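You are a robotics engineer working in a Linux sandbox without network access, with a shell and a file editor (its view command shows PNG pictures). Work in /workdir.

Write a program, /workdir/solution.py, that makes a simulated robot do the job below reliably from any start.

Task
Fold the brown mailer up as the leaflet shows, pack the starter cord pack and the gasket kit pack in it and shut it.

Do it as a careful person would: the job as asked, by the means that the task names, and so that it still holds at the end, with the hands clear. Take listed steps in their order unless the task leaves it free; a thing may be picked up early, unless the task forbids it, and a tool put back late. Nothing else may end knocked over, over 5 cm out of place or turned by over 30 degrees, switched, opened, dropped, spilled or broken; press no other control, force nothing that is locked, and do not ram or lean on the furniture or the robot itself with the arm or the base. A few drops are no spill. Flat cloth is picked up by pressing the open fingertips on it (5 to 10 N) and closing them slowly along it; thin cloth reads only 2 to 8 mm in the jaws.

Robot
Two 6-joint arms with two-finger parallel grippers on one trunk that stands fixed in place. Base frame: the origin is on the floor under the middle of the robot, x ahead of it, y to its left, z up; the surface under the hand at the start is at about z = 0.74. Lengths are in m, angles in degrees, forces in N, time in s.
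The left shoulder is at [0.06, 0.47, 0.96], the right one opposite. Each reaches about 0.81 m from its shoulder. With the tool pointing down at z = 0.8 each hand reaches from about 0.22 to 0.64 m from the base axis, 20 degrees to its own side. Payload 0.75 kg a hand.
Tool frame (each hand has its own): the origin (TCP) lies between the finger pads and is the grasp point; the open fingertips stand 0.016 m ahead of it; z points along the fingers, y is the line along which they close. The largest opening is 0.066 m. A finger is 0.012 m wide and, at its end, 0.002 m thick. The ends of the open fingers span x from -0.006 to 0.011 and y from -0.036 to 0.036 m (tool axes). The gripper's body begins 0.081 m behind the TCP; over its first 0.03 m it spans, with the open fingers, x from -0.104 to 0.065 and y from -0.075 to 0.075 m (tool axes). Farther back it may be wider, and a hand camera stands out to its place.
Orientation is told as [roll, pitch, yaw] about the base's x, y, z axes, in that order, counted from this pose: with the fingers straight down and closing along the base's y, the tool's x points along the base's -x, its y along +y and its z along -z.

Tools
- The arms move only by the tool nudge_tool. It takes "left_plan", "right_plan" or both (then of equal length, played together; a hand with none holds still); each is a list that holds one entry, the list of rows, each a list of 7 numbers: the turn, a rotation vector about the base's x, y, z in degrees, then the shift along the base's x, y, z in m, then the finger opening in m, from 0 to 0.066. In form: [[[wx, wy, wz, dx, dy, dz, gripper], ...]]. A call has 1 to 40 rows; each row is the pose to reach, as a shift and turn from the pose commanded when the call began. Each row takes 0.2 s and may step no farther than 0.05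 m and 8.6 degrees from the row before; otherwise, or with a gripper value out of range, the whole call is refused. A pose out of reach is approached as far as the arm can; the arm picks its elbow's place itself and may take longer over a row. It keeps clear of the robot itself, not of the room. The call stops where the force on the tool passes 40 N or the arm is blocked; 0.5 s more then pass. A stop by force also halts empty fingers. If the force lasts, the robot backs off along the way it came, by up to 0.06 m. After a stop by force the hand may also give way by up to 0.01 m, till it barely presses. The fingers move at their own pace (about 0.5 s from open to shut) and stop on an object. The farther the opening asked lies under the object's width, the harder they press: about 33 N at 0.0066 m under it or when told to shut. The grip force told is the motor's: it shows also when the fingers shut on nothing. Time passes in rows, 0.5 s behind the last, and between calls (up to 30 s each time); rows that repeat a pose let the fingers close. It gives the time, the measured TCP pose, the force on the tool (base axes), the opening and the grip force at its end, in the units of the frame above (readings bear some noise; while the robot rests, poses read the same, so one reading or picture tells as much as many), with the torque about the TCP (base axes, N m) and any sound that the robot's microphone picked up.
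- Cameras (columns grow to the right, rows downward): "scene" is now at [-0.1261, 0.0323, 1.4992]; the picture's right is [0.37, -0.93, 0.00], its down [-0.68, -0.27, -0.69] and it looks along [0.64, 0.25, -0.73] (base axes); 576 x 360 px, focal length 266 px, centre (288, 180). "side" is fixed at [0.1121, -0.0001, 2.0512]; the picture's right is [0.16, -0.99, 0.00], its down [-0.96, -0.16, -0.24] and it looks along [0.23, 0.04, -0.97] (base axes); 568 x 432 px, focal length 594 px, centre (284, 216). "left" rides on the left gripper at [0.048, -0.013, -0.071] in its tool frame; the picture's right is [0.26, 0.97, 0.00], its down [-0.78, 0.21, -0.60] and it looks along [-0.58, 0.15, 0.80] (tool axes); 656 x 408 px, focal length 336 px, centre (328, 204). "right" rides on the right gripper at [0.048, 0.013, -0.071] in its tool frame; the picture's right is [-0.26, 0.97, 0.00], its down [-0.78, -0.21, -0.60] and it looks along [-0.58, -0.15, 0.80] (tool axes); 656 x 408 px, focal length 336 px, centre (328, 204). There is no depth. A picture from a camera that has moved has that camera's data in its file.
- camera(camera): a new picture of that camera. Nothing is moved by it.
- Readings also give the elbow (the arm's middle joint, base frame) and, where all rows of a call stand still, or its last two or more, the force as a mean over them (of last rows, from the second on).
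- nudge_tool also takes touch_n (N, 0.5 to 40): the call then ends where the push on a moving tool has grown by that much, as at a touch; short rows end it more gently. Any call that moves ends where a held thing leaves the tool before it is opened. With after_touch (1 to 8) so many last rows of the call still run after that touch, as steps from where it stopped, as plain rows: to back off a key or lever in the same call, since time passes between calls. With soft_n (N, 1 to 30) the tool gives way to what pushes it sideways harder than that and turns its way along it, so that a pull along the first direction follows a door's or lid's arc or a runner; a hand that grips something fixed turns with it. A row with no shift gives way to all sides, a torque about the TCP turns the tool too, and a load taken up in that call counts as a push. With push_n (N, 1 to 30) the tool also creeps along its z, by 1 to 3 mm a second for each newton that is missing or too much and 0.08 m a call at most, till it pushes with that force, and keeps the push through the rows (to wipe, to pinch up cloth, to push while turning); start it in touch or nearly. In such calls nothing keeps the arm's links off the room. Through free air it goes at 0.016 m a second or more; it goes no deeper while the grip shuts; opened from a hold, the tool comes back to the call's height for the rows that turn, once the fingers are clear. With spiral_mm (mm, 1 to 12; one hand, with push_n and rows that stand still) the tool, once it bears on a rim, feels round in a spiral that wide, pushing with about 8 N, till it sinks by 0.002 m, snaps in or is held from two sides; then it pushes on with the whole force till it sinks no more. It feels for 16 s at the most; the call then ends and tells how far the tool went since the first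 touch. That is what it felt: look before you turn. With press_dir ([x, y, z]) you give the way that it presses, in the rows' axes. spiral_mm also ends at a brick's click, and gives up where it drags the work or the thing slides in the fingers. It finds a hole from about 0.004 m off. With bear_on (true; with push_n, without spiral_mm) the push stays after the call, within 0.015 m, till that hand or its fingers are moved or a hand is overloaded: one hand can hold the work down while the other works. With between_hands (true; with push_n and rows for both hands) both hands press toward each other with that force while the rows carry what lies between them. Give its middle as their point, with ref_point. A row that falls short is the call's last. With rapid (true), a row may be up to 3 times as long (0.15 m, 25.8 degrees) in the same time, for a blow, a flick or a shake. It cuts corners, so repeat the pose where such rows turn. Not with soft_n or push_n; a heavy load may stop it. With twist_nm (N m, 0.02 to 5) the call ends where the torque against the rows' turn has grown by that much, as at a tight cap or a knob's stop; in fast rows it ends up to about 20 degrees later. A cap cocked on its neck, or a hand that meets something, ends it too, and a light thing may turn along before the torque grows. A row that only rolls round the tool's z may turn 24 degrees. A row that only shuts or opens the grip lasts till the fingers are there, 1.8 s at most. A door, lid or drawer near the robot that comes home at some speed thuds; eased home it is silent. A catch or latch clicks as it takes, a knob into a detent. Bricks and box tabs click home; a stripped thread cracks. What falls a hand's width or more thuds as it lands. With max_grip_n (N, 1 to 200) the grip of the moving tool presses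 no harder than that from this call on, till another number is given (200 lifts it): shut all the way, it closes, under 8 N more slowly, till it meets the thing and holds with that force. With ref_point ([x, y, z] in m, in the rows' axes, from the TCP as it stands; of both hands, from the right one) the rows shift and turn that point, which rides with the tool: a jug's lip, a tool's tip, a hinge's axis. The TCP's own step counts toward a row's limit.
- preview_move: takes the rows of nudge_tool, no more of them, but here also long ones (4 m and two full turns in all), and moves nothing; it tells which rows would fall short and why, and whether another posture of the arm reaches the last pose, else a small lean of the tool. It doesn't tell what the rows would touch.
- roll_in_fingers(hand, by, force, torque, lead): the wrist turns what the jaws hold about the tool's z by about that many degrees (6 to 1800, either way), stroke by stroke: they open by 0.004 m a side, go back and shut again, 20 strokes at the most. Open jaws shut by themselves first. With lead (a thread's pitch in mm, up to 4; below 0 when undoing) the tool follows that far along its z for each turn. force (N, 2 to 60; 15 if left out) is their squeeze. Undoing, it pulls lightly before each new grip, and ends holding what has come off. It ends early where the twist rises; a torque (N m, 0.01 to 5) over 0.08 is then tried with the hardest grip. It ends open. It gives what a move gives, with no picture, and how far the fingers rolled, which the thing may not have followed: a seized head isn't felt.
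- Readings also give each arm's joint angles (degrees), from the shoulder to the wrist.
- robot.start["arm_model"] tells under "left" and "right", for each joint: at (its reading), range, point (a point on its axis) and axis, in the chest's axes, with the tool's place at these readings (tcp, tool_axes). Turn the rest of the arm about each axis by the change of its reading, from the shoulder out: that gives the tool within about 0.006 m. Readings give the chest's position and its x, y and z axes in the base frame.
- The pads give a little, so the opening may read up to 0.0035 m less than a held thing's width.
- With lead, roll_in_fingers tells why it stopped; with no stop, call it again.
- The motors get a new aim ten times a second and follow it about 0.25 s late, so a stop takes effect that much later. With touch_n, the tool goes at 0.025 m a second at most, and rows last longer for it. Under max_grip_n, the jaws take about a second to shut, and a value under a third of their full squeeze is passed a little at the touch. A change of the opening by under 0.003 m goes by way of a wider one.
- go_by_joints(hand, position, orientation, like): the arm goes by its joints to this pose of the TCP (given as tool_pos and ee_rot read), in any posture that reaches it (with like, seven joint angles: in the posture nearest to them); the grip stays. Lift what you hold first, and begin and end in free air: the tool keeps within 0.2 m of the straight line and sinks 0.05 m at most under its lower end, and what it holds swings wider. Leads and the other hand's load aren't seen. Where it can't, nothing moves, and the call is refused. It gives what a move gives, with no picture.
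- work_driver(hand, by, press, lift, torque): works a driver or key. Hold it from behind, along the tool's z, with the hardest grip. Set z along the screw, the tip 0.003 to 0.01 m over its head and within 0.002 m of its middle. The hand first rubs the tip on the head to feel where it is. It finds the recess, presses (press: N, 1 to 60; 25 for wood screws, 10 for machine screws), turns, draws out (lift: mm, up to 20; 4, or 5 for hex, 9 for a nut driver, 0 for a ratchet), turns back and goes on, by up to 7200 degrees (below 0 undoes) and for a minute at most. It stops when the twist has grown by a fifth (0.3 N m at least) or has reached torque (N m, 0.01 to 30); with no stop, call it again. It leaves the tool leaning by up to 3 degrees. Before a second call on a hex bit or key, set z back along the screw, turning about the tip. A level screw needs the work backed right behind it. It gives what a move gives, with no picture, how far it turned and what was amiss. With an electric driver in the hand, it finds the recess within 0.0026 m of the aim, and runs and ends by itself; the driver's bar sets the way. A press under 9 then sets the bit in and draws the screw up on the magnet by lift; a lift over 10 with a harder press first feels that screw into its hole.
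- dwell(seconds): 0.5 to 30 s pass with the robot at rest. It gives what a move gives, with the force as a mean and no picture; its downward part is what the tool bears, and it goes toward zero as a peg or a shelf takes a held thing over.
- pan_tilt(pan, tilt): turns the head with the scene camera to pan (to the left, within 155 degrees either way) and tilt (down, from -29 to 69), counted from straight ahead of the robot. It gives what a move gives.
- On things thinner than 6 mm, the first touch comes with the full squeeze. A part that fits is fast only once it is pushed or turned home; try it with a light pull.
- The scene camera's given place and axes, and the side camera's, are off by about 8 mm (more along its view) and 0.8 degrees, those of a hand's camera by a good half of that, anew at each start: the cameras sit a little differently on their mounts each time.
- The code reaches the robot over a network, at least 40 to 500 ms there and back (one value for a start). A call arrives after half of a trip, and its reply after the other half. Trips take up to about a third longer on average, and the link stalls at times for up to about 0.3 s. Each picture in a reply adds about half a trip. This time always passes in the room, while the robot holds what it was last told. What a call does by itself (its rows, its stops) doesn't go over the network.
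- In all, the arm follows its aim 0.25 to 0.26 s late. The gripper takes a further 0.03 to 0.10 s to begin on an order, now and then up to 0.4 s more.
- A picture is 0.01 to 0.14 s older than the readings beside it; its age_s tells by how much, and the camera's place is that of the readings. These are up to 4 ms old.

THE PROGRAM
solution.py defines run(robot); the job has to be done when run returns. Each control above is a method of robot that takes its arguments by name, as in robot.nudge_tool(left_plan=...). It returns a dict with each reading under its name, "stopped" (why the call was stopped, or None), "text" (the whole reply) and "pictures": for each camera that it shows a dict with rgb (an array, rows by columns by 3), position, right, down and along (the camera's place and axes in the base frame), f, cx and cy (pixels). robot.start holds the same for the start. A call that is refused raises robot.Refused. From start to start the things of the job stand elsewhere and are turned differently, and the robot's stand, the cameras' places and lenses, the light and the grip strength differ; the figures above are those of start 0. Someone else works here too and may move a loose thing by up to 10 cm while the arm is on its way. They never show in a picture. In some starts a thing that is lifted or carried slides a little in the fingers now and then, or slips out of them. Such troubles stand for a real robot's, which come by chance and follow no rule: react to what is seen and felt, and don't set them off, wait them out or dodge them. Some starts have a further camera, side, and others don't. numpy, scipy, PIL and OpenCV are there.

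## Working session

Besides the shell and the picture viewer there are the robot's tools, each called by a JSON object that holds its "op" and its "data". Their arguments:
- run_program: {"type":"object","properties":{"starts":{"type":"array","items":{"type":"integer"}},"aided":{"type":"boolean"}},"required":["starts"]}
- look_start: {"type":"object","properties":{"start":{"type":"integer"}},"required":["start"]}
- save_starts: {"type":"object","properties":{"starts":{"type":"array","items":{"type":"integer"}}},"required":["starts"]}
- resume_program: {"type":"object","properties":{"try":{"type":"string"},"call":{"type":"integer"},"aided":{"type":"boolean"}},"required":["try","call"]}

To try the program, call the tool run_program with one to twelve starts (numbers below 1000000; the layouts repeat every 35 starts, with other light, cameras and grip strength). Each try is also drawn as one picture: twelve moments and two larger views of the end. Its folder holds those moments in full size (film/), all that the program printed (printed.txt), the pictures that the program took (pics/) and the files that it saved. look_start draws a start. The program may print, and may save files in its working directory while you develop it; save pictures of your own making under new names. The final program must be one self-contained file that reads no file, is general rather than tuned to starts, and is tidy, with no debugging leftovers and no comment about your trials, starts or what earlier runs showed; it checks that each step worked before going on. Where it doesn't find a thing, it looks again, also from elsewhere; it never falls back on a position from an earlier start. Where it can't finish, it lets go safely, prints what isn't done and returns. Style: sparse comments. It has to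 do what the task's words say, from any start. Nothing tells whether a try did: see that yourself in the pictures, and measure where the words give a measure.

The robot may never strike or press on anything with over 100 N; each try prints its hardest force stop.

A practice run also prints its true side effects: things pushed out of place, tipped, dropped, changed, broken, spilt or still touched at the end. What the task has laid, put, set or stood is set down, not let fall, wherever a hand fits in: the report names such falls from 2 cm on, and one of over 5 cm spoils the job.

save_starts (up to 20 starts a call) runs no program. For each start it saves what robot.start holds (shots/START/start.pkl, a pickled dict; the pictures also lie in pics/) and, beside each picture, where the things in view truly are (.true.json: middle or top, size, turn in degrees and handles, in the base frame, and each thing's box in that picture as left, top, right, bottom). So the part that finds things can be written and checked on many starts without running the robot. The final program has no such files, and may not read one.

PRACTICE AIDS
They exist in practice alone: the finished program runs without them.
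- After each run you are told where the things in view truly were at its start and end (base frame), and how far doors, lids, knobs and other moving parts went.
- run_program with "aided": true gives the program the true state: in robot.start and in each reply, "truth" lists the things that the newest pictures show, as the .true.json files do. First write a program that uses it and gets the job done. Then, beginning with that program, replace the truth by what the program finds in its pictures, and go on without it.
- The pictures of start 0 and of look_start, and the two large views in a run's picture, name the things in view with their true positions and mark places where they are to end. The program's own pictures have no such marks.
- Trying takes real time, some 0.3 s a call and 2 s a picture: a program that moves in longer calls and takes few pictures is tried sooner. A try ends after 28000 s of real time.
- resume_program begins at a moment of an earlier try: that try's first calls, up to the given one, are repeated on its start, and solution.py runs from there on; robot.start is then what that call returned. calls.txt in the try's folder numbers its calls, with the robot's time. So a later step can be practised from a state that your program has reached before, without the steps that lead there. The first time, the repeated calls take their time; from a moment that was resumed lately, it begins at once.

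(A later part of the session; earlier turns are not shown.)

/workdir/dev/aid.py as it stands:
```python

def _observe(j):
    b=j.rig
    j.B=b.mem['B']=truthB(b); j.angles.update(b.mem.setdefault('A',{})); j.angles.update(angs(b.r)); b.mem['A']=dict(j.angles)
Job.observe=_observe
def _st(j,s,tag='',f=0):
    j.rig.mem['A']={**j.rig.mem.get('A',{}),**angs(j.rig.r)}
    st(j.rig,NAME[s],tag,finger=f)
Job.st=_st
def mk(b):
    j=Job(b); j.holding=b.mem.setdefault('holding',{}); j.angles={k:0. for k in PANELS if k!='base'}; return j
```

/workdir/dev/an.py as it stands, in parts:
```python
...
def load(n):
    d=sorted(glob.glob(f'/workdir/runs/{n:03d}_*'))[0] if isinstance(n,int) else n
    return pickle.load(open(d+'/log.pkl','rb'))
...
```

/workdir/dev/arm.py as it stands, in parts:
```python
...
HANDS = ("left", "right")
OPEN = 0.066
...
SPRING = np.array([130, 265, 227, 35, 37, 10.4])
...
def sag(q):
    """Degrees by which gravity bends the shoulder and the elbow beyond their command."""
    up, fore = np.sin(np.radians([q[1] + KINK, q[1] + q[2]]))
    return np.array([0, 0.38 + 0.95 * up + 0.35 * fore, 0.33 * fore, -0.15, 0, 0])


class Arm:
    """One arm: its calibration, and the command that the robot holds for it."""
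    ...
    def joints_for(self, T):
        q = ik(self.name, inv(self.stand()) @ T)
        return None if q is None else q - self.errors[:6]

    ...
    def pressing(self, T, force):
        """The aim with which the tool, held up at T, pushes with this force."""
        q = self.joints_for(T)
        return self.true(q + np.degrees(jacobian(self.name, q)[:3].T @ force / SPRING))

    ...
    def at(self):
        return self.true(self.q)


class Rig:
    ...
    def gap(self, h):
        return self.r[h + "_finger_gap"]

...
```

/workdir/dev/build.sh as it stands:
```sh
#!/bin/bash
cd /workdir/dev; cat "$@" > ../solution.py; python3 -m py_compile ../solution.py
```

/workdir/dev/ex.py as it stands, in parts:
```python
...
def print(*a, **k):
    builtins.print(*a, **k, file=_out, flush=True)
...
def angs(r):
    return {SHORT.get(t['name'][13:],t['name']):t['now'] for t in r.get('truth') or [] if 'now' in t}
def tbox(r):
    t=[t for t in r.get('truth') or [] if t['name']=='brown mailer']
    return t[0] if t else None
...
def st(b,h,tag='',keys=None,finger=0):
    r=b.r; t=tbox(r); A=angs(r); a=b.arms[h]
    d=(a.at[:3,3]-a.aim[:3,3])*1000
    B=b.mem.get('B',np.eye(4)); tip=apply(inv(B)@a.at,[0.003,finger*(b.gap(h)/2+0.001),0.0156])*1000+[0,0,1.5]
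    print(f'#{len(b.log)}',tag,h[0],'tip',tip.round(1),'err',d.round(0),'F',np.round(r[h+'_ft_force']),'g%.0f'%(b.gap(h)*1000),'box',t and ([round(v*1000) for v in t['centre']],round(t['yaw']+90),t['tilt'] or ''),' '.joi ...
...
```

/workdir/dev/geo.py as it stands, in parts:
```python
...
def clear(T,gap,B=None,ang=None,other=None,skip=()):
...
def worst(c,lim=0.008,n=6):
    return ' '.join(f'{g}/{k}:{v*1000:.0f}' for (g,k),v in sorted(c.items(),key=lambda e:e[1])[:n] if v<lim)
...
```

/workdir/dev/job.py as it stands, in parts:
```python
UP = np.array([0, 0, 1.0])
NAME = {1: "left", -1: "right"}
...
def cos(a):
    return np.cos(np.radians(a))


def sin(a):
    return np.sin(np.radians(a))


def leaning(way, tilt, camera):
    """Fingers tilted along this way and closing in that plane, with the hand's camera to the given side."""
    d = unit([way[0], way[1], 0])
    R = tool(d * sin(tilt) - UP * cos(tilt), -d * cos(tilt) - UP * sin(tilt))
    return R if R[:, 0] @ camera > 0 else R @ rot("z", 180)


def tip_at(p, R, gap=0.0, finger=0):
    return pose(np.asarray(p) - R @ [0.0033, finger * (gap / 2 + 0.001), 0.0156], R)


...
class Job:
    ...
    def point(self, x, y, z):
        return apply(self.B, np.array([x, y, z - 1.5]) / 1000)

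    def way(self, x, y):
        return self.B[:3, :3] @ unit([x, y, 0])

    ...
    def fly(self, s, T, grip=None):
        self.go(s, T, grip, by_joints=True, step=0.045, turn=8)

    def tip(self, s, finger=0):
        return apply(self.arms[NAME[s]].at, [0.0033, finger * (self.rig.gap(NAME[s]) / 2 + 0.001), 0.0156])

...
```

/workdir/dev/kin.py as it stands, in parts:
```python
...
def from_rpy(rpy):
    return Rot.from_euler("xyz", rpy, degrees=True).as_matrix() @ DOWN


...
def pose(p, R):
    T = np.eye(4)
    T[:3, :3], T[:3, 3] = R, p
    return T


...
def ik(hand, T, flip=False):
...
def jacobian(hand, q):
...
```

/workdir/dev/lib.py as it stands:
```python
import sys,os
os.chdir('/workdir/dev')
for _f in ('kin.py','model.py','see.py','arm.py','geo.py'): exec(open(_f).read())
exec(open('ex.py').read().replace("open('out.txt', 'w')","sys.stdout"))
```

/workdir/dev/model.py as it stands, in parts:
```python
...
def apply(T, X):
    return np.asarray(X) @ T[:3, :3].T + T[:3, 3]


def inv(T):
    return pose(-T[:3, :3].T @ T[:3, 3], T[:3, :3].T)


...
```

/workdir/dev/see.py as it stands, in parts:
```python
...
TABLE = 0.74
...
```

View /tmp/m.png

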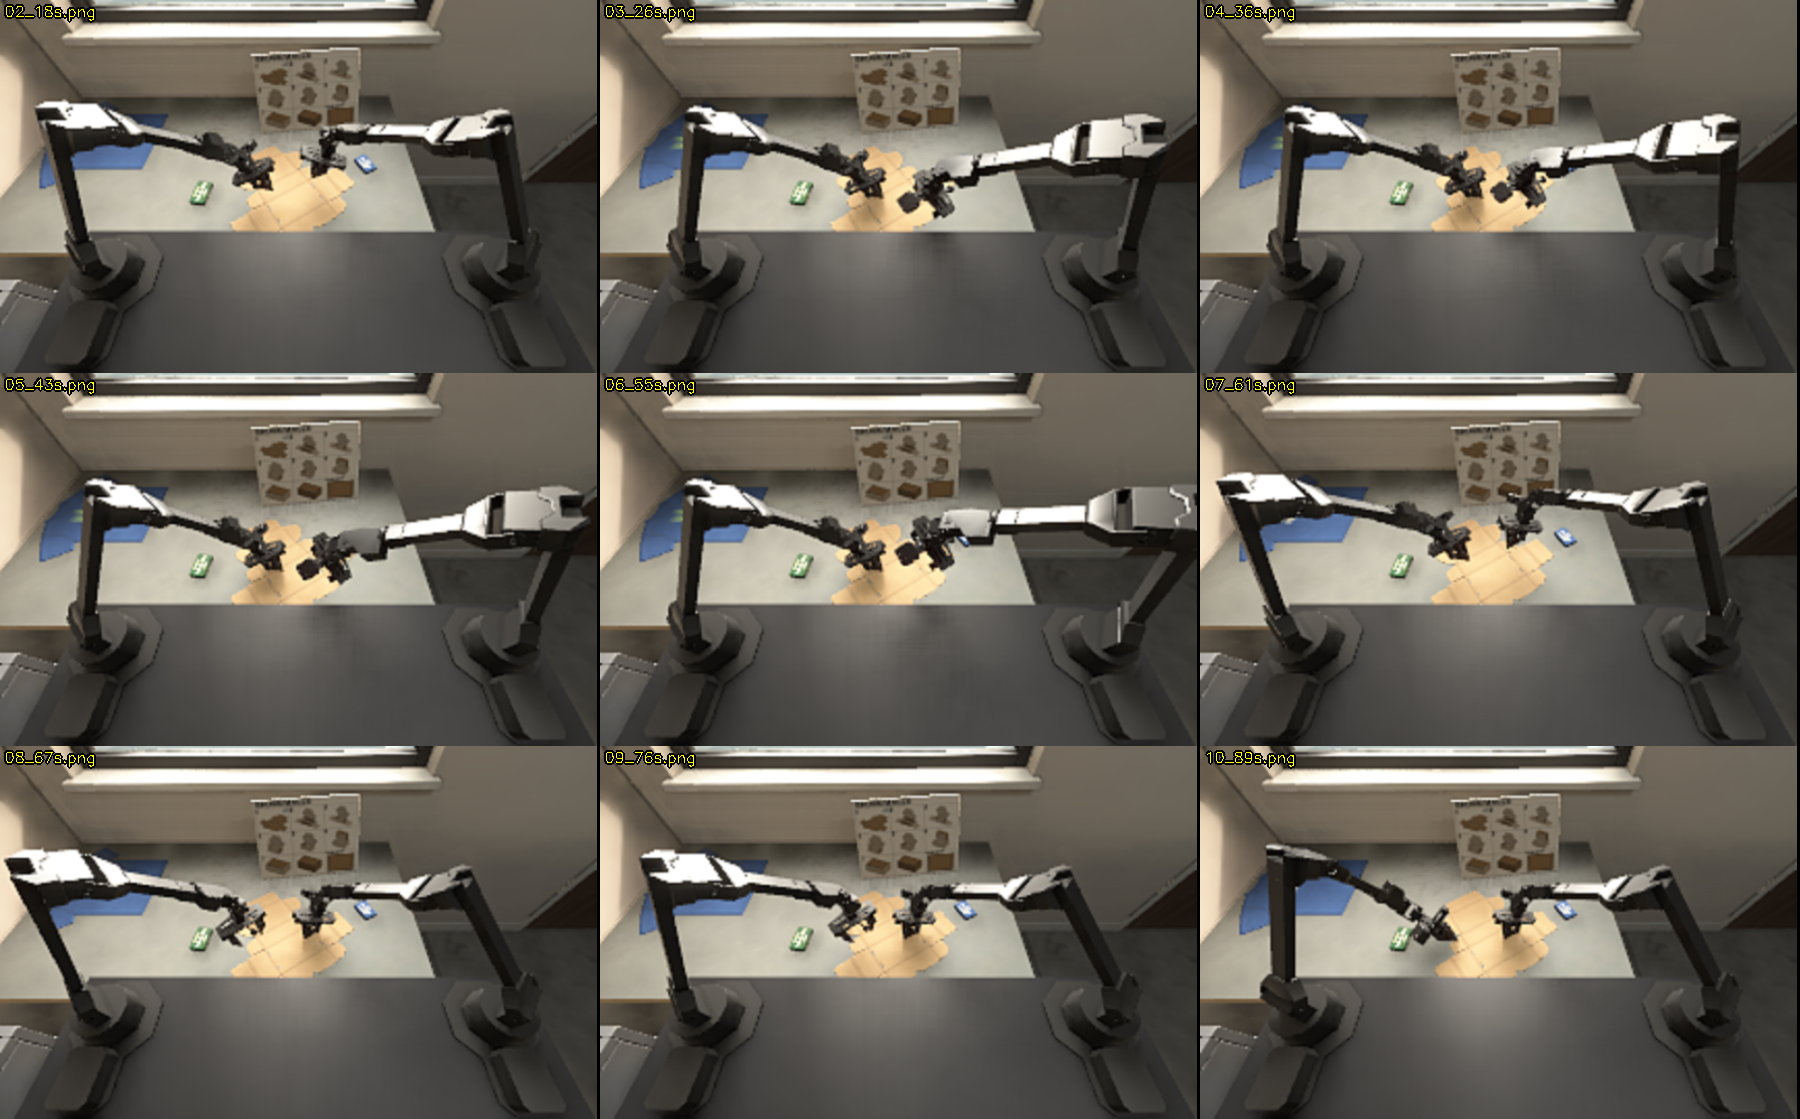

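```bash
cd /workdir/dev; cat > t22.py <<'E'
from lib import *
L=pickle.load(open('/workdir/runs/029_start4/lite.pkl','rb'))
for i,e in enumerate(L[12:20],13):
    arms,mem=pickle.loads(e['state'])
    a=arms['right']
    told=pose(e['right_tool_pos'],from_rpy(e['right_ee_rot']))
    tl=pose(e['left_tool_pos'],from_rpy(e['left_ee_rot']))
    print(i,'told',worst(clear(told,0.066,other=(tl,0)),0.08,5),'| cmd',worst(clear(a['cmd'],0.066,other=(arms['left']['cmd'],0)),0.08,5))
    print('   ',angs(e))
print(L[17]['text'])
E
python3 t22.py; cat prim.py; cat t21.py
```

```text
13 told f+/plate:45 body/plate:45 f+/table:54 f-/table:63 d405/plate:73 | cmd f+/plate:53 body/plate:60 f+/table:71
    {'back': 0.0, 'front': 0.1, 'fearR': 0.0, 'bearL': 0.1, 'outerL': 0.0, 'lid': -0.0, 'outerR': 0.0, 'topL': -0.0, 'wingL': 0.0, 'bearR': 0.0, 'topR': -0.0, 'fearL': 0.0}
14 told f+/table:13 body/plate:14 f-/table:22 f+/plate:34 d405/plate:38 | cmd f+/table:14 body/plate:16 f-/table:23 f+/plate:35 d405/plate:40
    {'back': 0.0, 'front': 0.1, 'fearR': 0.0, 'bearL': 0.1, 'outerL': 0.0, 'outerR': 0.0, 'lid': -0.0, 'topL': -0.0, 'wingL': 0.0, 'topR': -0.0, 'bearR': 0.0, 'fearL': 0.0}
15 told f+/table:5 f-/table:14 body/plate:24 d405/plate:43 f+/plate:44 | cmd f+/table:9 f-/table:21 body/plate:33 d405/plate:53 f+/plate:54
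    {'back': 0.0, 'fearR': 0.0, 'front': 0.1, 'bearL': 0.1, 'outerL': 0.0, 'outerR': 0.0, 'lid': -0.0, 'topR': -0.0, 'topL': -0.0, 'wingL': 0.0, 'bearR': 0.0, 'fearL': 0.0}
16 told f+/table:53 f-/table:63 body/plate:64 body/other:70 f-/other:73 | cmd f+/table:60 f-/table:70 body/plate:71 d405/other:75
    {'back': 0.1, 'fearR': 0.0, 'bearL': 0.1, 'front': 0.0, 'outerL': 0.0, 'outerR': 0.2, 'lid': -0.1, 'topR': -0.0, 'topL': -0.0, 'wingL': 0.0, 'bearR': 0.0, 'fearL': 0.0}
17 told f+/plate:57 body/plate:72 | cmd f+/plate:66
    {'back': 0.1, 'bearL': 0.1, 'outerL': 0.0, 'fearR': 0.0, 'front': 0.0, 'lid': -0.1, 'topL': -0.0, 'wingL': 0.0, 'bearR': 0.0, 'outerR': 0.2, 'fearL': 0.0, 'innerL': -0.0}
18 told body/plate:1 f+/table:21 f+/plate:23 d405/plate:34 f-/table:46 | cmd f+/table:-4 body/plate:0 d405/plate:15 f-/table:22 f+/plate:25
    {'back': 0.1, 'front': 0.0, 'fearR': 0.0, 'bearL': 0.1, 'outerL': 0.0, 'lid': -0.1, 'outerR': 0.2, 'topL': -0.0, 'wingL': 0.0, 'bearR': 0.0, 'topR': -0.0, 'fearL': 0.0}
19 told body/plate:58 f+/plate:71 f+/table:72 | cmd body/plate:50 f+/table:54 f+/plate:68 f-/table:79
    {'back': 0.1, 'bearL': 0.1, 'outerL': 0.0, 'fearR': 0.0, 'front': 0.0, 'lid': -0.1, 'outerR': 0.2, 'topL': -0.0, 'wingL': 0.0, 'bearR': 0.0, 'topR': -0.0, 'fearL': 0.0}
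20 told f-/other:76 d405/other:79 | cmd f+/table:63 d405/other:68 f-/other:72
    {'back': 0.1, 'bearL': 0.1, 'outerL': 0.0, 'outerR': 0.2, 'lid': -0.1, 'fearR': 0.0, 'front': 0.0, 'topL': -0.0, 'wingL': 0.0, 'topR': -0.0, 'bearR': 0.0, 'fearL': 0.0}
time: 39.8
left_tool_pos: [0.3634, 0.0775, 0.7622]
left_ee_rot: [-34.1, 1.8, 4.0]
left_ft_force: [3.7, -2.9, 15.0]
left_ft_torque: [-0.1, -0.1, 0.03]
left_finger_gap: 0.0001
left_grasp_force: 22.5
left_joint angles: [43.0, 36.8, 0.0, 105.4, 63.7, 26.7, -8.2]
left_elbow: [0.2248, 0.3164, 1.1655]
right_tool_pos: [0.2715, -0.0841, 0.7893]
right_ee_rot: [-21.0, -4.5, 115.7]
right_ft_force: [2.2, 3.4, 4.5]
right_ft_torque: [-0.26, 0.05, -0.11]
right_finger_gap: 0.0654
right_grasp_force: 0.0
right_joint angles: [65.8, 25.4, 0.0, 114.8, -26.7, 23.0, -25.9]
right_elbow: [0.1372, -0.3025, 1.2049]
right hand out of reach, approached as far as the arm can: row 5 (row 5: the arm would meet the robot's body; short by 0.014 m and 0.0 degrees)
right joints allow a turn about the tool's z of: [0.0, -140.0]
chest position: [-0.0001, 0.0, 0.9601]
chest axes: [[1.0, 0.0, 0.0001], [0.0, 1.0, 0.0001], [-0.0001, -0.0001, 1.0]]
head pan, tilt: [0.1, 54.9]
UP=np.array([0,0,1.0])
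def tip_of(b,h,finger=0):
    return apply(b.arms[h].at,[0.0033,finger*(b.gap(h)/2+0.001),0.0156])
def lift(b,h,E,d,r,to=55,tilt=8,spin=0):
    a=b.arms[h]; f=1 if spin==0 else -1
    R=lean(d,tilt,spin); E=np.r_[E[:2],TABLE+0.0003]
    T=lambda p,fi=0,fd=0: a.pressing(at_tip(p,R,OPEN,f),fi*d-fd*UP)
    o=E-0.008*d
    b.move(**{h:T(o+0.04*UP)},by_joints=True,grip={h:OPEN},step=0.045)
    b.move(**{h:T(o+0.008*UP)},step=0.012)
    b.move(**{h:[T(o),T(o,0,3),T(E,3,3.5),T(E,6,5)]},step=0.004); st(b,h,'pushed',finger=f)
    p=tip_of(b,h,f)
    b.move(**{h:[T(p+r*(1-cs(t))*d+r*sn(t)*UP,5*cs(t),5*sn(t)-0.5) for t in np.arange(3,to+1,4.)]},step=0.003); st(b,h,'arc',finger=f)
    p=tip_of(b,h,f)
    b.move(**{h:[T(p+0.02*UP-0.015*d),T(p-0.035*d+0.03*UP)]},step=0.015); st(b,h,'off',finger=f)
def hold(b,h,p,R,F=13):
    H=at_tip(p,R)
    b.move(**{h:shift(H,0.05*UP)},by_joints=True,grip={h:0},step=0.045)
    b.move(**{h:shift(H,0.012*UP)}); b.move(**{h:[H,b.arms[h].pressing(H,-F*UP)]},step=0.005); st(b,h,'hold')
    b.mem['held'+h]=H
def unhold(b,h):
    H=b.mem['held'+h]
    b.move(**{h:[H,shift(H,0.05*UP)]},step=0.03)
from lib import *
B=flat(.37,0,0); D=lambda x,y: B[:3,:3]@[x,y,0]
def sweep(wall,sched,W=82,h=14,r=44):
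    e=1 if wall=='back' else -1; k=wall[0]+'earL'
    for ph,az,t,sp in sched:
        A={'front':W,'back':W,k:ph}
        if wall=='front': A['bearL']=78
        F=B@fold(A)[k]
        p=apply(F,mm(e*(56.5+h),90+r,-5))
        T=at_tip(p,lean(D(sn(az),-cs(az)),t,sp))
        G=apply(T,np.vstack([gripper(0)['f+'],gripper(0)['f-']]))
        for q in np.arange(ph+45,ph-20,-1.):
            Y=apply(inv(B@fold({**A,k:q})[k]),G); d=panel_dist(k,Y)
            if d.min()<0: break
        y=Y[d.argmin()]*1000
        print(' ',ph,az,t,qs('left',T),'->',q,'h%.0f r%.0f'%(abs(y[0])-56.5,y[1]-90),(T[:3,0]).round(1),worst(clear(T,0,B,{**A,k:q},skip=(k,)),0.015,5))

print('front'); sweep('front',[(p,a,45,180) for p,a in ((-12,15),(30,10),(60,5),(90,0),(120,-5),(145,-10))])
print('back'); sweep('back',[(p,a,45,180) for p,a in ((-12,-18),(0,-15),(30,-5),(60,8),(90,18),(120,25),(145,30))],h=12)
print('back90'); sweep('back',[(p,a,45,180) for p,a in ((-12,-18),(0,-15),(30,-5),(60,8),(90,18),(120,25),(145,30))],h=12,W=92)
for az,t,sp in ((0,35,0),(0,35,180),(-15,30,0)):
  H=at_tip(apply(B,mm(0,-118,1.5)),lean(D(sn(az),cs(az)),t,sp)); print(qs('right',H),H[:3,0].round(1),worst(clear(H,0,B,{'front':82,'back':82}),0.02),'|',worst(clear(H,0,B,{'front':82,'back':82,'fearR':70,'bearR':70}),0.02))
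```

```bash
cd /workdir/dev; cat > e15.py <<'E'
def lift2(j,s,edge,d,length,camera,push=5,tilt=8,to=55):
    arm, R = j.arms[NAME[s]], leaning(d, tilt, camera)
    f = -np.sign(R[:, 1] @ d)
    T = lambda p, push=0, down=0: arm.pressing(tip_at(p, R, OPEN, f), push * d - down * UP)
    edge = np.r_[edge[:2], TABLE + 0.0003]
    out = edge - 0.008 * d
    j.fly(s, T(out + 0.05 * UP), OPEN)
    j.go(s, T(out + 0.008 * UP), step=0.015)
    for x in [T(out), T(out, 0, 3), T(edge, 3, 3.5), T(edge, push+1, 5)]:
        j.go(s,x,step=0.004); j.st(s,'p',f)
    p = j.tip(s, f)
    for ts in ([0],[3],[7],[11,15],[19,23,27]):
        j.go(s, [T(p + length * ((1 - cos(t)) * d + sin(t) * UP), push * cos(t), push * sin(t) - 0.5) for t in ts], step=0.003); j.st(s,f'a{ts[-1]}',f)
    p = j.tip(s, f)
    j.go(s, [T(p + 0.02 * UP - 0.005 * d), T(p + 0.04 * UP - 0.01 * d)], step=0.015); j.st(s,'off',f)
def go(b,robot):
    j=mk(b); j.observe(); s=1
    d, camera = j.way(1, 0), j.way(0, -s)
    for push in (5,8):
        lift2(j,-s, j.point(-119.5, -58 * s, 0), d, 0.063, camera,push); j.observe()
        if j.angles['front']>3: break
E
./build.sh kin.py model.py see.py arm.py ex.py job.py aid.py e15.py; echo "29 12" > resume.txt
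```

```text
(no output)
```

{"op": "resume_program", "data": {"try": "029_start4", "call": 12, "aided": true}}

```text
start 4: the program ran to its end; ended at 58 s after 24 calls; force stops 0; side effects: mailer is still touched; picture: runs/030_start4/film.png
truly, at the start (base frame, m): brown mailer middle [0.304, -0.021, 0.741], turned -88.0 degrees; starter cord pack middle [0.364, 0.355, 0.749], turned -8.0 degrees; brown mailer inside top [0.308, -0.021, 0.743], turned -88.0 degrees; gasket kit pack middle [0.498, -0.245, 0.749], turned 27.0 degrees; brown mailer left back ear middle [0.386, 0.097, 0.741], turned to 0.0 degrees (shut 90.0, open 0.0); brown mailer left inner wall middle [0.296, 0.173, 0.741], turned to 0.0 degrees (shut 90.0, open 0.0); brown mailer left wall top middle [0.297, 0.139, 0.741], turned to 0.0 degrees (shut 90.0, open 0.0); brown mailer left outer wall middle [0.299, 0.104, 0.741], turned to -0.0 degrees (shut 90.0, open 0.0); brown mailer left lid wing middle [0.474, 0.091, 0.741], turned to 0.0 degrees (shut 90.0, open 0.0); brown mailer right outer wall middle [0.309, -0.146, 0.741], turned to -0.0 degrees (shut 90.0, open 0.0); brown mailer right front ear middle [0.222, -0.14, 0.741], turned to -0.0 degrees (shut 90.0, open 0.0); brown mailer left front ear middle [0.213, 0.09, 0.741], turned to -0.0 degrees (shut 90.0, open 0.0); brown mailer front wall middle [0.217, -0.025, 0.741], turned to 0.0 degrees (shut 90.0, open 0.0); brown mailer back wall middle [0.392, -0.017, 0.741], turned to -0.0 degrees (shut 90.0, open 0.0); brown mailer right wall top middle [0.311, -0.181, 0.741], turned to 0.0 degrees (shut 90.0, open 0.0); brown mailer right back ear middle [0.396, -0.132, 0.741], turned to 0.0 degrees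 (shut 90.0, open 0.0)
truly, at the end (base frame, m): brown mailer middle [0.337, 0.024, 0.741], turned -51.0 degrees; starter cord pack middle [0.364, 0.355, 0.749], turned -8.0 degrees; brown mailer inside top [0.34, 0.026, 0.743], turned -51.0 degrees; gasket kit pack middle [0.498, -0.245, 0.749], turned 27.0 degrees; brown mailer back wall middle [0.406, 0.079, 0.742], turned to 0.1 degrees (shut 90.0, open 0.0); brown mailer left back ear middle [0.333, 0.168, 0.742], turned to 0.0 degrees (shut 90.0, open 0.0); brown mailer front wall middle [0.269, -0.031, 0.742], turned to 1.1 degrees (shut 90.0, open 0.0); brown mailer right front ear middle [0.341, -0.12, 0.742], turned to 0.0 degrees (shut 90.0, open 0.0); brown mailer left outer wall middle [0.259, 0.122, 0.742], turned to 0.0 degrees (shut 90.0, open 0.0); brown mailer lid middle [0.473, 0.133, 0.742], turned to -0.1 degrees (shut 90.0, open 0.0); brown mailer left wall top middle [0.237, 0.149, 0.742], turned to -0.0 degrees (shut 90.0, open 0.0); brown mailer right outer wall middle [0.415, -0.074, 0.742], turned to 0.6 degrees (shut 90.0, open 0.0); brown mailer left lid wing middle [0.408, 0.215, 0.742], turned to 0.1 degrees (shut 90.0, open 0.0); brown mailer right back ear middle [0.476, -0.012, 0.742], turned to 0.0 degrees (shut 90.0, open 0.0); brown mailer left front ear middle [0.198, 0.06, 0.742], turned to 0.0 degrees (shut 90.0, open 0.0); brown mailer left inner wall middle [0.216, 0.176, 0.742], turned to -0.0 degrees (shut 90.0, open 0.0)
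truly, parts that move: brown mailer left back ear turns from 90 (shut) to 0 (open) degrees: 0 at the start, 0 to 0 on the way, 0 at the end; brown mailer left inner wall turns from 90 (shut) to 0 (open) degrees: 0 at the start, 0 to 0 on the way, -0 at the end; brown mailer left wall top turns from 90 (shut) to 0 (open) degrees: 0 at the start, 0 to 0 on the way, -0 at the end; brown mailer left outer wall turns from 90 (shut) to 0 (open) degrees: -0 at the start, -0 to -0 on the way, 0 at the end; brown mailer left lid wing turns from 90 (shut) to 0 (open) degrees: 0 at the start, 0 to 0.1 on the way, 0.1 at the end; brown mailer right outer wall turns from 90 (shut) to 0 (open) degrees: -0 at the start, -0 to 0.6 on the way, 0.6 at the end; brown mailer right front ear turns from 90 (shut) to 0 (open) degrees: -0 at the start, -0 to -0 on the way, 0 at the end; brown mailer left front ear turns from 90 (shut) to 0 (open) degrees: -0 at the start, -0 to -0 on the way, 0 at the end
```

```bash
cat $(ls -d /workdir/runs/* | tail -1)/out.txt
```

```text
resumed 29 12 20.9 21.3
#15 p r tip [-127.3  -57.3    0.2] err [-0.  0. -0.] F [-3. -7.  4.] g66 box ([328, 19, 741], 34, '')  
#16 p r tip [-128.   -57.5   -0.2] err [0. 2. 2.] F [-0.  2.  5.] g65 box ([328, 19, 741], 34, '')  
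#17 p r tip [-120.1  -58.7   -0.1] err [-3. -2.  1.] F [ -8. -12.   6.] g66 box ([327, 19, 741], 34, '')  
#18 p r tip [-119.4  -58.8   -0.1] err [-6. -3. -0.] F [-16. -19.  13.] g66 box ([328, 19, 741], 34, '')  
#19 a0 r tip [-116.3  -60.3    0.3] err [-5. -5. -4.] F [-7. -9. -4.] g66 box ([329, 20, 741], 35, '')  
#20 a3 r tip [-115.8  -61.1    0.3] err [-4. -5. -7.] F [-2. -1. -6.] g66 box ([330, 21, 741], 35, '')  
#21 a7 r tip [-115.8  -60.9    3.8] err [-4. -5. -7.] F [-1. -0. -9.] g66 box ([330, 21, 741], 35, '') front=3 
#22 a15 r tip [-110.1  -58.1   17. ] err [-2. -0. -2.] F [-2. -2. -6.] g66 box ([330, 21, 741], 35, '')  
#23 a27 r tip [-105.9  -58.3   28.2] err [-1.  1. -1.] F [-2. -3. -7.] g66 box ([330, 21, 741], 35, '')  
#24 off r tip [-116.6  -57.6   67.3] err [-1. -0. -1.] F [ 7. 10. -5.] g66 box ([330, 21, 741], 35, '')  
#27 p r tip [-127.4  -57.8    1. ] err [ 0. -0.  1.] F [-4. -8.  4.] g66 box ([330, 21, 741], 35, '')  
#28 p r tip [-129.2  -58.3   -0.3] err [0. 1. 2.] F [4. 6. 7.] g65 box ([330, 21, 741], 35, '')  
#29 p r tip [-119.8  -57.2   -0.4] err [-4. -0.  1.] F [-11. -13.   8.] g66 box ([330, 21, 741], 35, '')  
#30 p r tip [-114.6  -59.9   -0.1] err [-7. -5. -2.] F [-10. -13.  10.] g66 box ([333, 22, 741], 36, '')  
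#31 a0 r tip [-109.4  -64.1    2.2] err [ -7. -10.  -5.] F [-10. -16.   2.] g66 box ([336, 24, 741], 38, '') front=2 
#32 a3 r tip [-108.3  -65.5    2.6] err [ -5. -10.  -7.] F [ -6. -10.  -4.] g66 box ([337, 24, 741], 38, '') front=2 
#33 a7 r tip [-108.1  -65.8    3. ] err [ -4.  -9. -10.] F [-2. -4. -8.] g66 box ([337, 24, 741], 39, '') front=2 
#34 a15 r tip [-99.6 -61.   18.1] err [-1. -1. -2.] F [-2. -3. -6.] g66 box ([337, 24, 741], 39, '') front=1 
#35 a27 r tip [-96.3 -61.6  27.9] err [-0.  0. -2.] F [-2. -3. -7.] g66 box ([337, 24, 741], 39, '') front=1 
#36 off r tip [-108.9  -60.2   64.5] err [-3. -0. -4.] F [ 5.  8. -5.] g66 box ([337, 24, 741], 39, '') front=1 
```

```bash
cd /workdir/dev; cat >> ex.py <<'E'
def fest(b,h):
    a=b.arms[h]; J=jacobian(h,a.q)[:3]; C=J@np.diag(1/SPRING)@J.T
    return np.linalg.solve(C,a.aim[:3,3]-a.at[:3,3])
def st(b,h,tag='',keys=None,finger=0):
    r=b.r; t=tbox(r); A=angs(r); a=b.arms[h]
    B=b.mem.get('B',np.eye(4)); tip=apply(inv(B)@a.at,[0.003,finger*(b.gap(h)/2+0.001),0.0156])*1000+[0,0,1.5]
    f=lambda v,n=0:'('+','.join(f'%.{n}f'%x for x in v)+')'
    print(f'#{len(b.log)}',tag,h[0],'tip',f(tip,1),'push',f(B[:3,:3].T@fest(b,h),1),'F%.0f'%np.linalg.norm(r[h+'_ft_force']),'g%.0f'%(b.gap(h)*1000),t and f([t['centre'][0]*1000,t['centre'][1]*1000,t['yaw']+90])+(f" z{t['centre'][2]*1000:.0f} t{t['tilt']}" if t['tilt'] else ''),' '.join(f'{k}={v:.0f}' for k,v in sorted(A.items()) if abs(v)>0.7 and (keys is None or k in keys)), r.get('sound') or '')
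E
cat > t23.py <<'E'
from lib import *
import glob
n=int(sys.argv[1]); L=pickle.load(open(glob.glob(f'/workdir/runs/{n:03d}_*/lite.pkl')[0],'rb'))
class X: pass
for i in range(int(sys.argv[3]),int(sys.argv[4])+1):
    e=L[i-1]
    arms,mem=pickle.loads(e['state']); b=X(); b.arms={}; b.mem=mem; b.r=e; b.log=L[:i]; b.gap=lambda h:e[h+'_finger_gap']
    for h in HANDS: b.arms[h]=Arm(h); b.arms[h].__dict__.update(arms[h])
    st(b,sys.argv[2],finger=int(sys.argv[5]) if len(sys.argv)>5 else 0)
E
python3 t23.py 30 right 15 23 1; python3 t23.py 29 left 28 33 -1;python3 t23.py 29 right 28 33; cat ../runs/028_start4/out.txt | cut -c1-200; grep -n "front\|inner" ../runs/011_start4/out.txt | cut -c1-200 | head -20
```

```text
#15  r tip (-127.3,-57.3,0.2) push (-0.0,-0.2,0.1) F8 g66 (328,19,34)  
#16  r tip (-128.0,-57.5,-0.2) push (0.3,-0.3,-2.4) F5 g65 (328,19,34)  
#17  r tip (-120.1,-58.7,-0.1) push (3.2,0.6,-3.5) F15 g66 (327,19,34)  
#18  r tip (-119.4,-58.8,-0.1) push (5.6,0.4,-4.4) F28 g66 (328,19,34)  
#19  r tip (-116.3,-60.3,0.3) push (3.0,0.7,1.1) F12 g66 (329,20,35)  
#20  r tip (-115.8,-61.1,0.3) push (0.6,-0.0,6.0) F6 g66 (330,21,35)  
#21  r tip (-115.8,-60.9,3.8) push (0.2,-0.4,6.9) F9 g66 (330,21,35) front=3 
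#22  r tip (-110.1,-58.1,17.0) push (0.4,-0.6,1.3) F6 g66 (330,21,35)  
#23  r tip (-105.9,-58.3,28.2) push (-0.2,-0.9,1.4) F8 g66 (330,21,35)  
#28  l tip (63.3,57.8,69.3) push (0.3,2.1,3.0) F8 g0 (328,21,34)  
#29  l tip (80.9,84.3,59.6) push (0.8,-1.5,-1.4) F9 g66 (328,21,34)  
#30  l tip (80.5,83.4,16.3) push (1.0,0.4,1.8) F4 g66 (328,21,34)  
#31  l tip (82.4,69.1,11.2) push (-0.0,-2.4,-2.0) F21 g66 (331,16,34)  
#32  l tip (80.6,46.0,51.2) push (0.5,-1.4,-1.4) F12 g66 (334,10,34)  
#33  l tip (80.8,98.8,79.0) push (0.3,0.5,1.9) F12 g66 (334,10,34)  
#28  r tip (19.4,-44.6,5.5) push (20.5,11.9,-29.2) F5 g0 (328,21,34)  
#29  r tip (18.5,-44.8,4.6) push (20.8,12.0,-29.0) F4 g0 (328,21,34)  
#30  r tip (18.3,-44.9,4.3) push (20.7,12.0,-28.7) F5 g0 (328,21,34)  
#31  r tip (18.3,-44.7,3.7) push (20.4,11.7,-28.2) F5 g0 (331,16,34)  
#32  r tip (17.9,-44.4,3.3) push (20.3,11.5,-27.8) F5 g0 (334,10,34)  
#33  r tip (19.2,-31.9,3.2) push (20.2,11.4,-27.7) F5 g0 (334,10,34)  
resumed 22 15 25.1 25.5
#16 arc l tip [ 81.7 120.5  42.1] err [1. 4. 1.] F [-8. 13.  5.] g66 box ([317, -3, 741], 21, '') bearL=52 
#17 off l tip [ 80.5 154.4  71.1] err [-1. -1. -1.] F [ 9. -9. -4.] g66 box ([317, -3, 741], 21, '') bearL=22 
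#19 under l tip [ 88.7 132.6   5. ] err [ 1.  1. -0.] F [-9.  5.  4.] g66 box ([316, -3, 741], 21, '') bearL=22 
#20 raised l tip [ 92.9 111.1  16.8] err [-1.  1. -1.] F [-10.   6.   4.] g66 box ([316, -3, 741], 21, '') bearL=40 
#21 gripped l tip [ 93.2 106.   21.1] err [ 0. -1.  2.] F [ 1. -2.  4.] g2 box ([317, -4, 742], 21, '') back=1 bearL=45 
0.002 29.1
#27 wall30 l tip [ 88.  105.   34.2] err [-1. -1.  1.] F [ 8. -5. -5.] g2 box ([322, -4, 742], 20, 1) back=26 bearL=37 front=1 
   want [ 0.322 -0.005 18.123] [ 30.  31. 117.  86.  40. 128.]
#28 wall60 l tip [98.9 96.5 38.6] err [-1. -1.  0.] F [ 1. -3.  5.] g2 box ([332, -3, 742], 13, '') back=56 bearL=21 front=1 
   want [ 0.334 -0.004 11.092] [ 31.  31. 122. 110.  38.  72.]
#29 wall90 l tip [112.9  86.6  38.8] err [-0. -1.  0.] F [-10.   2.   7.] g2 box ([344, -2, 742], 5, '') back=88 front=1 
   want [ 0.346 -0.002  4.062] [ 26.  36. 116. 104.  47.  32.]
#30 wall120 l tip [125.1  73.2  38.8] err [ 0. -2.  1.] F [-3.  2. -5.] g2 box ([354, 0, 741], -3, '') back=119 bearL=-21 
   want [ 0.358 -0.001 -2.969] [ 27.  38. 107.  86.  45.  10.]
#31 wall150 l tip [131.5  63.2  37.5] err [-1. -3.  5.] F [ 8. -5. -1.] g3 box ([360, 0, 743], -11, 1) back=141 bearL=-31 front=1 
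   want [  0.37   0.   -10.  ] [ 31.  35. 110.  97.  34. -29.]
#32 wall172 l tip [130.   63.   34.8] err [ 7. -3. 11.] F [ 7. -3. 10.] g6 box ([357, 1, 742], -13, 1) back=147 bearL=-31 bearR=-22 front=1 
   want [  0.37   0.   -10.  ] [ 37.  33. 119. 145.  29. -89.]
#34 back l tip [157.8  57.2  41.5] err [1. 0. 3.] F [-10.   2.   6.] g2 box ([344, 29, 762], -31, 8) back=96 bearL=19 fearL=1 innerL=2 innerR=-1 lid=1 topL=5 wingL=1 
#35 open l tip [154.9  58.7  35.6] err [-1.  0. -3.] F [12. -4. -8.] g30 box ([342, 32, 741], -29, '') back=84 bearL=6 bearR=-10 fearL=1 innerL=1 lid=1 topL=1 wingL=1 
#36 off l tip [178.2 100.9  71.1] err [-2. -1. -2.] F [11. -4. -6.] g30 box ([340, 34, 741], -27, '') back=80 bearL=4 fearL=1 innerL=1 lid=1 topL=1 wingL=1 
```

```bash
cd /workdir/dev; cat > t24.py <<'E'
from lib import *
import glob
n=int(sys.argv[1]); L=pickle.load(open(glob.glob(f'/workdir/runs/{n:03d}_*/lite.pkl')[0],'rb')); h=sys.argv[2]
last=None
for i in range(int(sys.argv[3]),int(sys.argv[4])+1):
    e=L[i-1]
    arms,mem=pickle.loads(e['state']); a=Arm(h); a.__dict__.update(arms[h])
    qc=ik(h,a.cmd); qa=a.joints_for(a.aim); d=qc-a.q+sag(a.q)
    print(i,'dq',(a.q-(a.q if last is None else last)).round(2)[:5],'aim-q',(qa-a.q).round(2)[:5],'cmd-q',d.round(2)[:5],'F',e[h+'_ft_force'],e[h+'_ft_torque']); last=a.q
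E
python3 t24.py 30 right 14 24; cat ../runs/011_start4/out.txt | cut -c1-150 | head -30; cat e4.py | head -30
```

```text
14 dq [0. 0. 0. 0. 0.] aim-q [-0.01  0.3  -0.75 -0.34  0.34] cmd-q [-0.02  1.31 -0.27 -0.51  0.1 ] F [1.2, 3.4, 3.8] [-0.23, 0.16, -0.04]
15 dq [ 0.01  1.3  -0.52 -0.42 -1.15] aim-q [-0.    0.09 -0.21 -0.06  0.39] cmd-q [ 0.01  1.11 -0.68 -0.23  0.15] F [-2.9, -6.9, 3.7] [-0.22, 0.13, -0.02]
16 dq [0.02 0.05 0.02 0.16 0.13] aim-q [-0.02  0.33 -0.06 -0.2   0.39] cmd-q [-0.03  1.34  0.17 -0.32  0.63] F [-0.2, 2.1, 4.7] [0.16, -0.1, 0.06]
17 dq [-0.6   0.92 -1.93 -0.15  1.12] aim-q [-0.22  0.26 -0.22 -0.13 -0.6 ] cmd-q [-0.37  1.28 -0.7  -0.3  -0.36] F [-8.2, -11.7, 5.7] [0.09, -0.02, -0.01]
18 dq [-0.09  0.06 -0.12  0.26 -0.01] aim-q [-0.4   0.23 -0.29 -0.66 -1.32] cmd-q [-0.55  1.25 -0.77 -0.83 -1.56] F [-15.7, -19.0, 12.6] [-0.58, 0.53, -0.05]
19 dq [-0.32  0.02 -0.15 -0.15 -0.26] aim-q [-0.12 -0.3  -0.26 -0.43 -1.16] cmd-q [-0.27 -1.31 -0.74 -0.48 -1.4 ] F [-6.6, -8.8, -3.9] [-0.45, 0.2, 0.07]
20 dq [-0.02 -0.05  0.09 -0.36 -0.14] aim-q [-0.11 -0.66 -0.35 -0.02 -0.55] cmd-q [-0.26 -1.67 -0.83 -0.12 -0.31] F [-2.4, -0.6, -6.0] [-0.22, 0.13, 0.06]
21 dq [-0.09 -0.46 -0.01  0.4   0.44] aim-q [-0.05 -0.69 -0.41 -0.34 -0.33] cmd-q [-0.2  -1.71 -0.9  -0.19 -0.09] F [-1.1, -0.5, -9.2] [0.1, -0.07, 0.12]
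22 dq [-0.04 -1.44 -0.65  0.09  1.1 ] aim-q [-0.12 -0.11 -0.15 -0.26  0.01] cmd-q [-0.27 -1.13 -0.63 -0.09  0.25] F [-1.6, -2.2, -5.8] [0.24, -0.11, -0.01]
23 dq [-0.2  -0.93 -1.1  -0.05  1.99] aim-q [-0.2  -0.04 -0.22  0.08  0.39] cmd-q [-0.35 -1.06 -0.7   0.25  0.63] F [-2.5, -2.9, -7.2] [0.22, -0.12, 0.02]
24 dq [ 0.42 -5.21 -0.06  1.12  6.62] aim-q [-0.03  0.06 -0.31 -0.23  0.39] cmd-q [ 0.12 -0.96  0.17 -0.06  0.63] F [6.6, 10.5, -5.1] [0.17, -0.17, 0.04]
#4 above r tip [  16.7 -277.8   39.7] err [ 1. -0. -0.] F [3. 2. 4.] g0 box ([304, -21, 741], 2, '')  
#20 10mm r tip [  16.4 -277.3   10.3] err [0. 0. 0.] F [-4. -1.  4.] g0 box ([304, -21, 741], 2, '')  
#21 0mm r tip [  15.7 -278.4    0.1] err [-0. -1.  0.] F [-8. -3.  7.] g0 box ([304, -21, 741], 2, '')  
#22 press5 r tip [  16.1 -278.2   -0.1] err [2. 1. 2.] F [ 1.  1. 10.] g0 box ([304, -21, 741], 2, '')  
#23 press10 r tip [  16.1 -278.3   -0.1] err [4. 3. 5.] F [ 2.  3. 13.] g0 box ([304, -21, 741], 2, '')  
#24 press15 r tip [  16.1 -278.1   -0.2] err [6. 4. 7.] F [ 2.  3. 18.] g0 box ([304, -21, 741], 2, '')  
#50 above r tip [33.7  7.4 12.6] err [-2. -3.  1.] F [ -7. -11.   3.] g0 box ([304, -21, 741], 2, '')  
#51 hold r tip [33.5  6.8  2.2] err [ 9. 12. 22.] F [ 6.  8. 16.] g0 box ([303, -23, 741], 2, '')  
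#53 above l tip [ 82.1 150.7   8.6] err [-0.  1.  1.] F [-8.  6.  5.] g66 box ([303, -23, 741], 2, '')  
#54 slid l tip [ 85.2 146.1   1. ] err [4. 3. 4.] F [-7.  6.  3.] g66 box ([303, -23, 741], 2, '')  
#55 pushed l tip [ 80.9 138.9   2.4] err [3. 4. 0.] F [-2.  7. -5.] g66 box ([303, -23, 741], 2, '')  
#56 arc5 l tip [ 81.1 138.5   5.7] err [ 3.  5. -4.] F [-3.  6. -7.] g66 box ([303, -23, 741], 2, '') bearL=4 
#57 arc10 l tip [ 81.4 137.    9.8] err [ 4.  4. -4.] F [ 4.  3. -8.] g66 box ([303, -24, 741], 2, '') bearL=9 
#58 arc20 l tip [ 81.  134.5  19.8] err [ 3.  4. -3.] F [-0.  4. -6.] g66 box ([302, -24, 741], 2, '') bearL=20 
#59 arc30 l tip [ 79.1 128.1  29.5] err [ 1.  1. -1.] F [-1.  0. -6.] g66 box ([302, -24, 741], 2, '') bearL=7 
#60 off l tip [ 81.9 160.   24.7] err [-0. -0. -0.] F [ 7. -5. -8.] g66 box ([302, -24, 741], 2, '') bearL=7 
#61 under l tip [ 82.4 127.5   3.2] err [ 0.  2. -1.] F [-8.  5.  4.] g66 box ([302, -24, 741], 2, '') bearL=13 
#62 fold45 l tip [ 80.5 119.3  20.8] err [-1.  1. -5.] F [-2.  2. -7.] g66 box ([302, -24, 741], 2, '') bearL=36 
#63 back l tip [ 80.7 127.4   6. ] err [-2. -0. -2.] F [ 2. -2.  3.] g66 box ([302, -24, 741], 2, '') bearL=16 
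#64 fold70 l tip [ 82.1 107.8  31.7] err [-0.  3. -3.] F [-2.  3. -6.] g66 box ([302, -24, 741], 2, '') bearL=57 
#65 back l tip [ 81.5 128.9   4.3] err [-1.  1. -0.] F [ 1. -1.  3.] g66 box ([302, -24, 741], 2, '') bearL=26 
#66 fold90 l tip [83.5 92.6 37.1] err [ 1.  0. -1.] F [-8.  8.  4.] g66 box ([302, -24, 741], 2, '') bearL=81 
#67 back l tip [ 81.2 127.6   4.4] err [-1. -0. -0.] F [ 2. -3.  3.] g66 box ([302, -24, 741], 2, '') bearL=40 
#68 fold110 l tip [83.3 80.8 36.2] err [ 1.  2. -0.] F [-8.  8.  4.] g66 box ([302, -24, 741], 2, '') bearL=99 
#69 back l tip [ 81.9 128.1   4.7] err [-0.  0.  0.] F [ 3. -3.  2.] g66 box ([302, -24, 741], 2, '') bearL=50 
#70 fold140 l tip [83.  64.1 28.3] err [1. 2. 2.] F [-6.  7.  6.] g66 box ([302, -25, 741], 2, '') bearL=129 
#71 back l tip [ 81.5 128.8   4. ] err [-1.  1. -1.] F [ 1. -1.  4.] g66 box ([302, -25, 741], 2, '') bearL=67 
#74  l tip [ 80.2 106.   25.8] err [-2.  2. -3.] F [-2.  0.  3.] g66 box ([302, -25, 741], 2, '') bearL=67 
def go(b,robot):
    rng=np.random.default_rng(1)
    park = {h: pose([0.3, 0.35*SIGN[h], 1.0], DOWN) for h in HANDS}
    for h in HANDS: b.joints(h, park[h])
    b.take(robot.pan_tilt(pan=0, tilt=55)); b.pic('scene'); b.pic('side')
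    B=boxT(robot.start); RX=apply(B,rim_points()[0])
    for h in HANDS:
        s=SIGN[h]
        for i in range(22):
            for tr in range(5000):
                tilt=rng.uniform(0,55); az=np.radians(rng.uniform(-170,0))
                R=lean([np.cos(az),s*np.sin(az)],tilt,rng.uniform(-180,180))
                T=pose([rng.uniform(0.24,0.45),s*rng.uniform(-0.05,0.25),rng.uniform(0.83,0.93)],R)
                q=ik(h,T)
                if q is None or q[2]<40 or abs(q[3])>80 or not 20<q[4]<110 or abs(q[5])>150: continue
                if fk(h,q)[2][0]<0.2: continue
                c=apply(T,CAM_AT[h]); A=R@np.array([[0.26*s,0.97,0],[-0.78,0.21*s,-0.6],[-0.58,0.15*s,0.8]]).T
                Y=(RX-c)@A; u=Y[:,:2]/Y[:,2:]*336
                vis=(Y[:,2]>0.05)&(abs(u[:,0])<320)&(abs(u[:,1])<200)&((u[:,1]<-90)|(abs(u[:,0])<110))
                if vis.sum()>170: break
            qs=[ik(h,b.cmd[h])+(q-ik(h,b.cmd[h]))*t for t in np.linspace(0,1,6)[1:]]
            b.move(**{h:[fk(h,v)[0] for v in qs]},step=0.045,hold=2); b.pic(h,'cal')
            d=rng.normal(size=3)*[0.01,0.01,0.01]
            b.move(**{h:shift(b.cmd[h],d)},step=0.005)
        b.joints(h,park[h])
```

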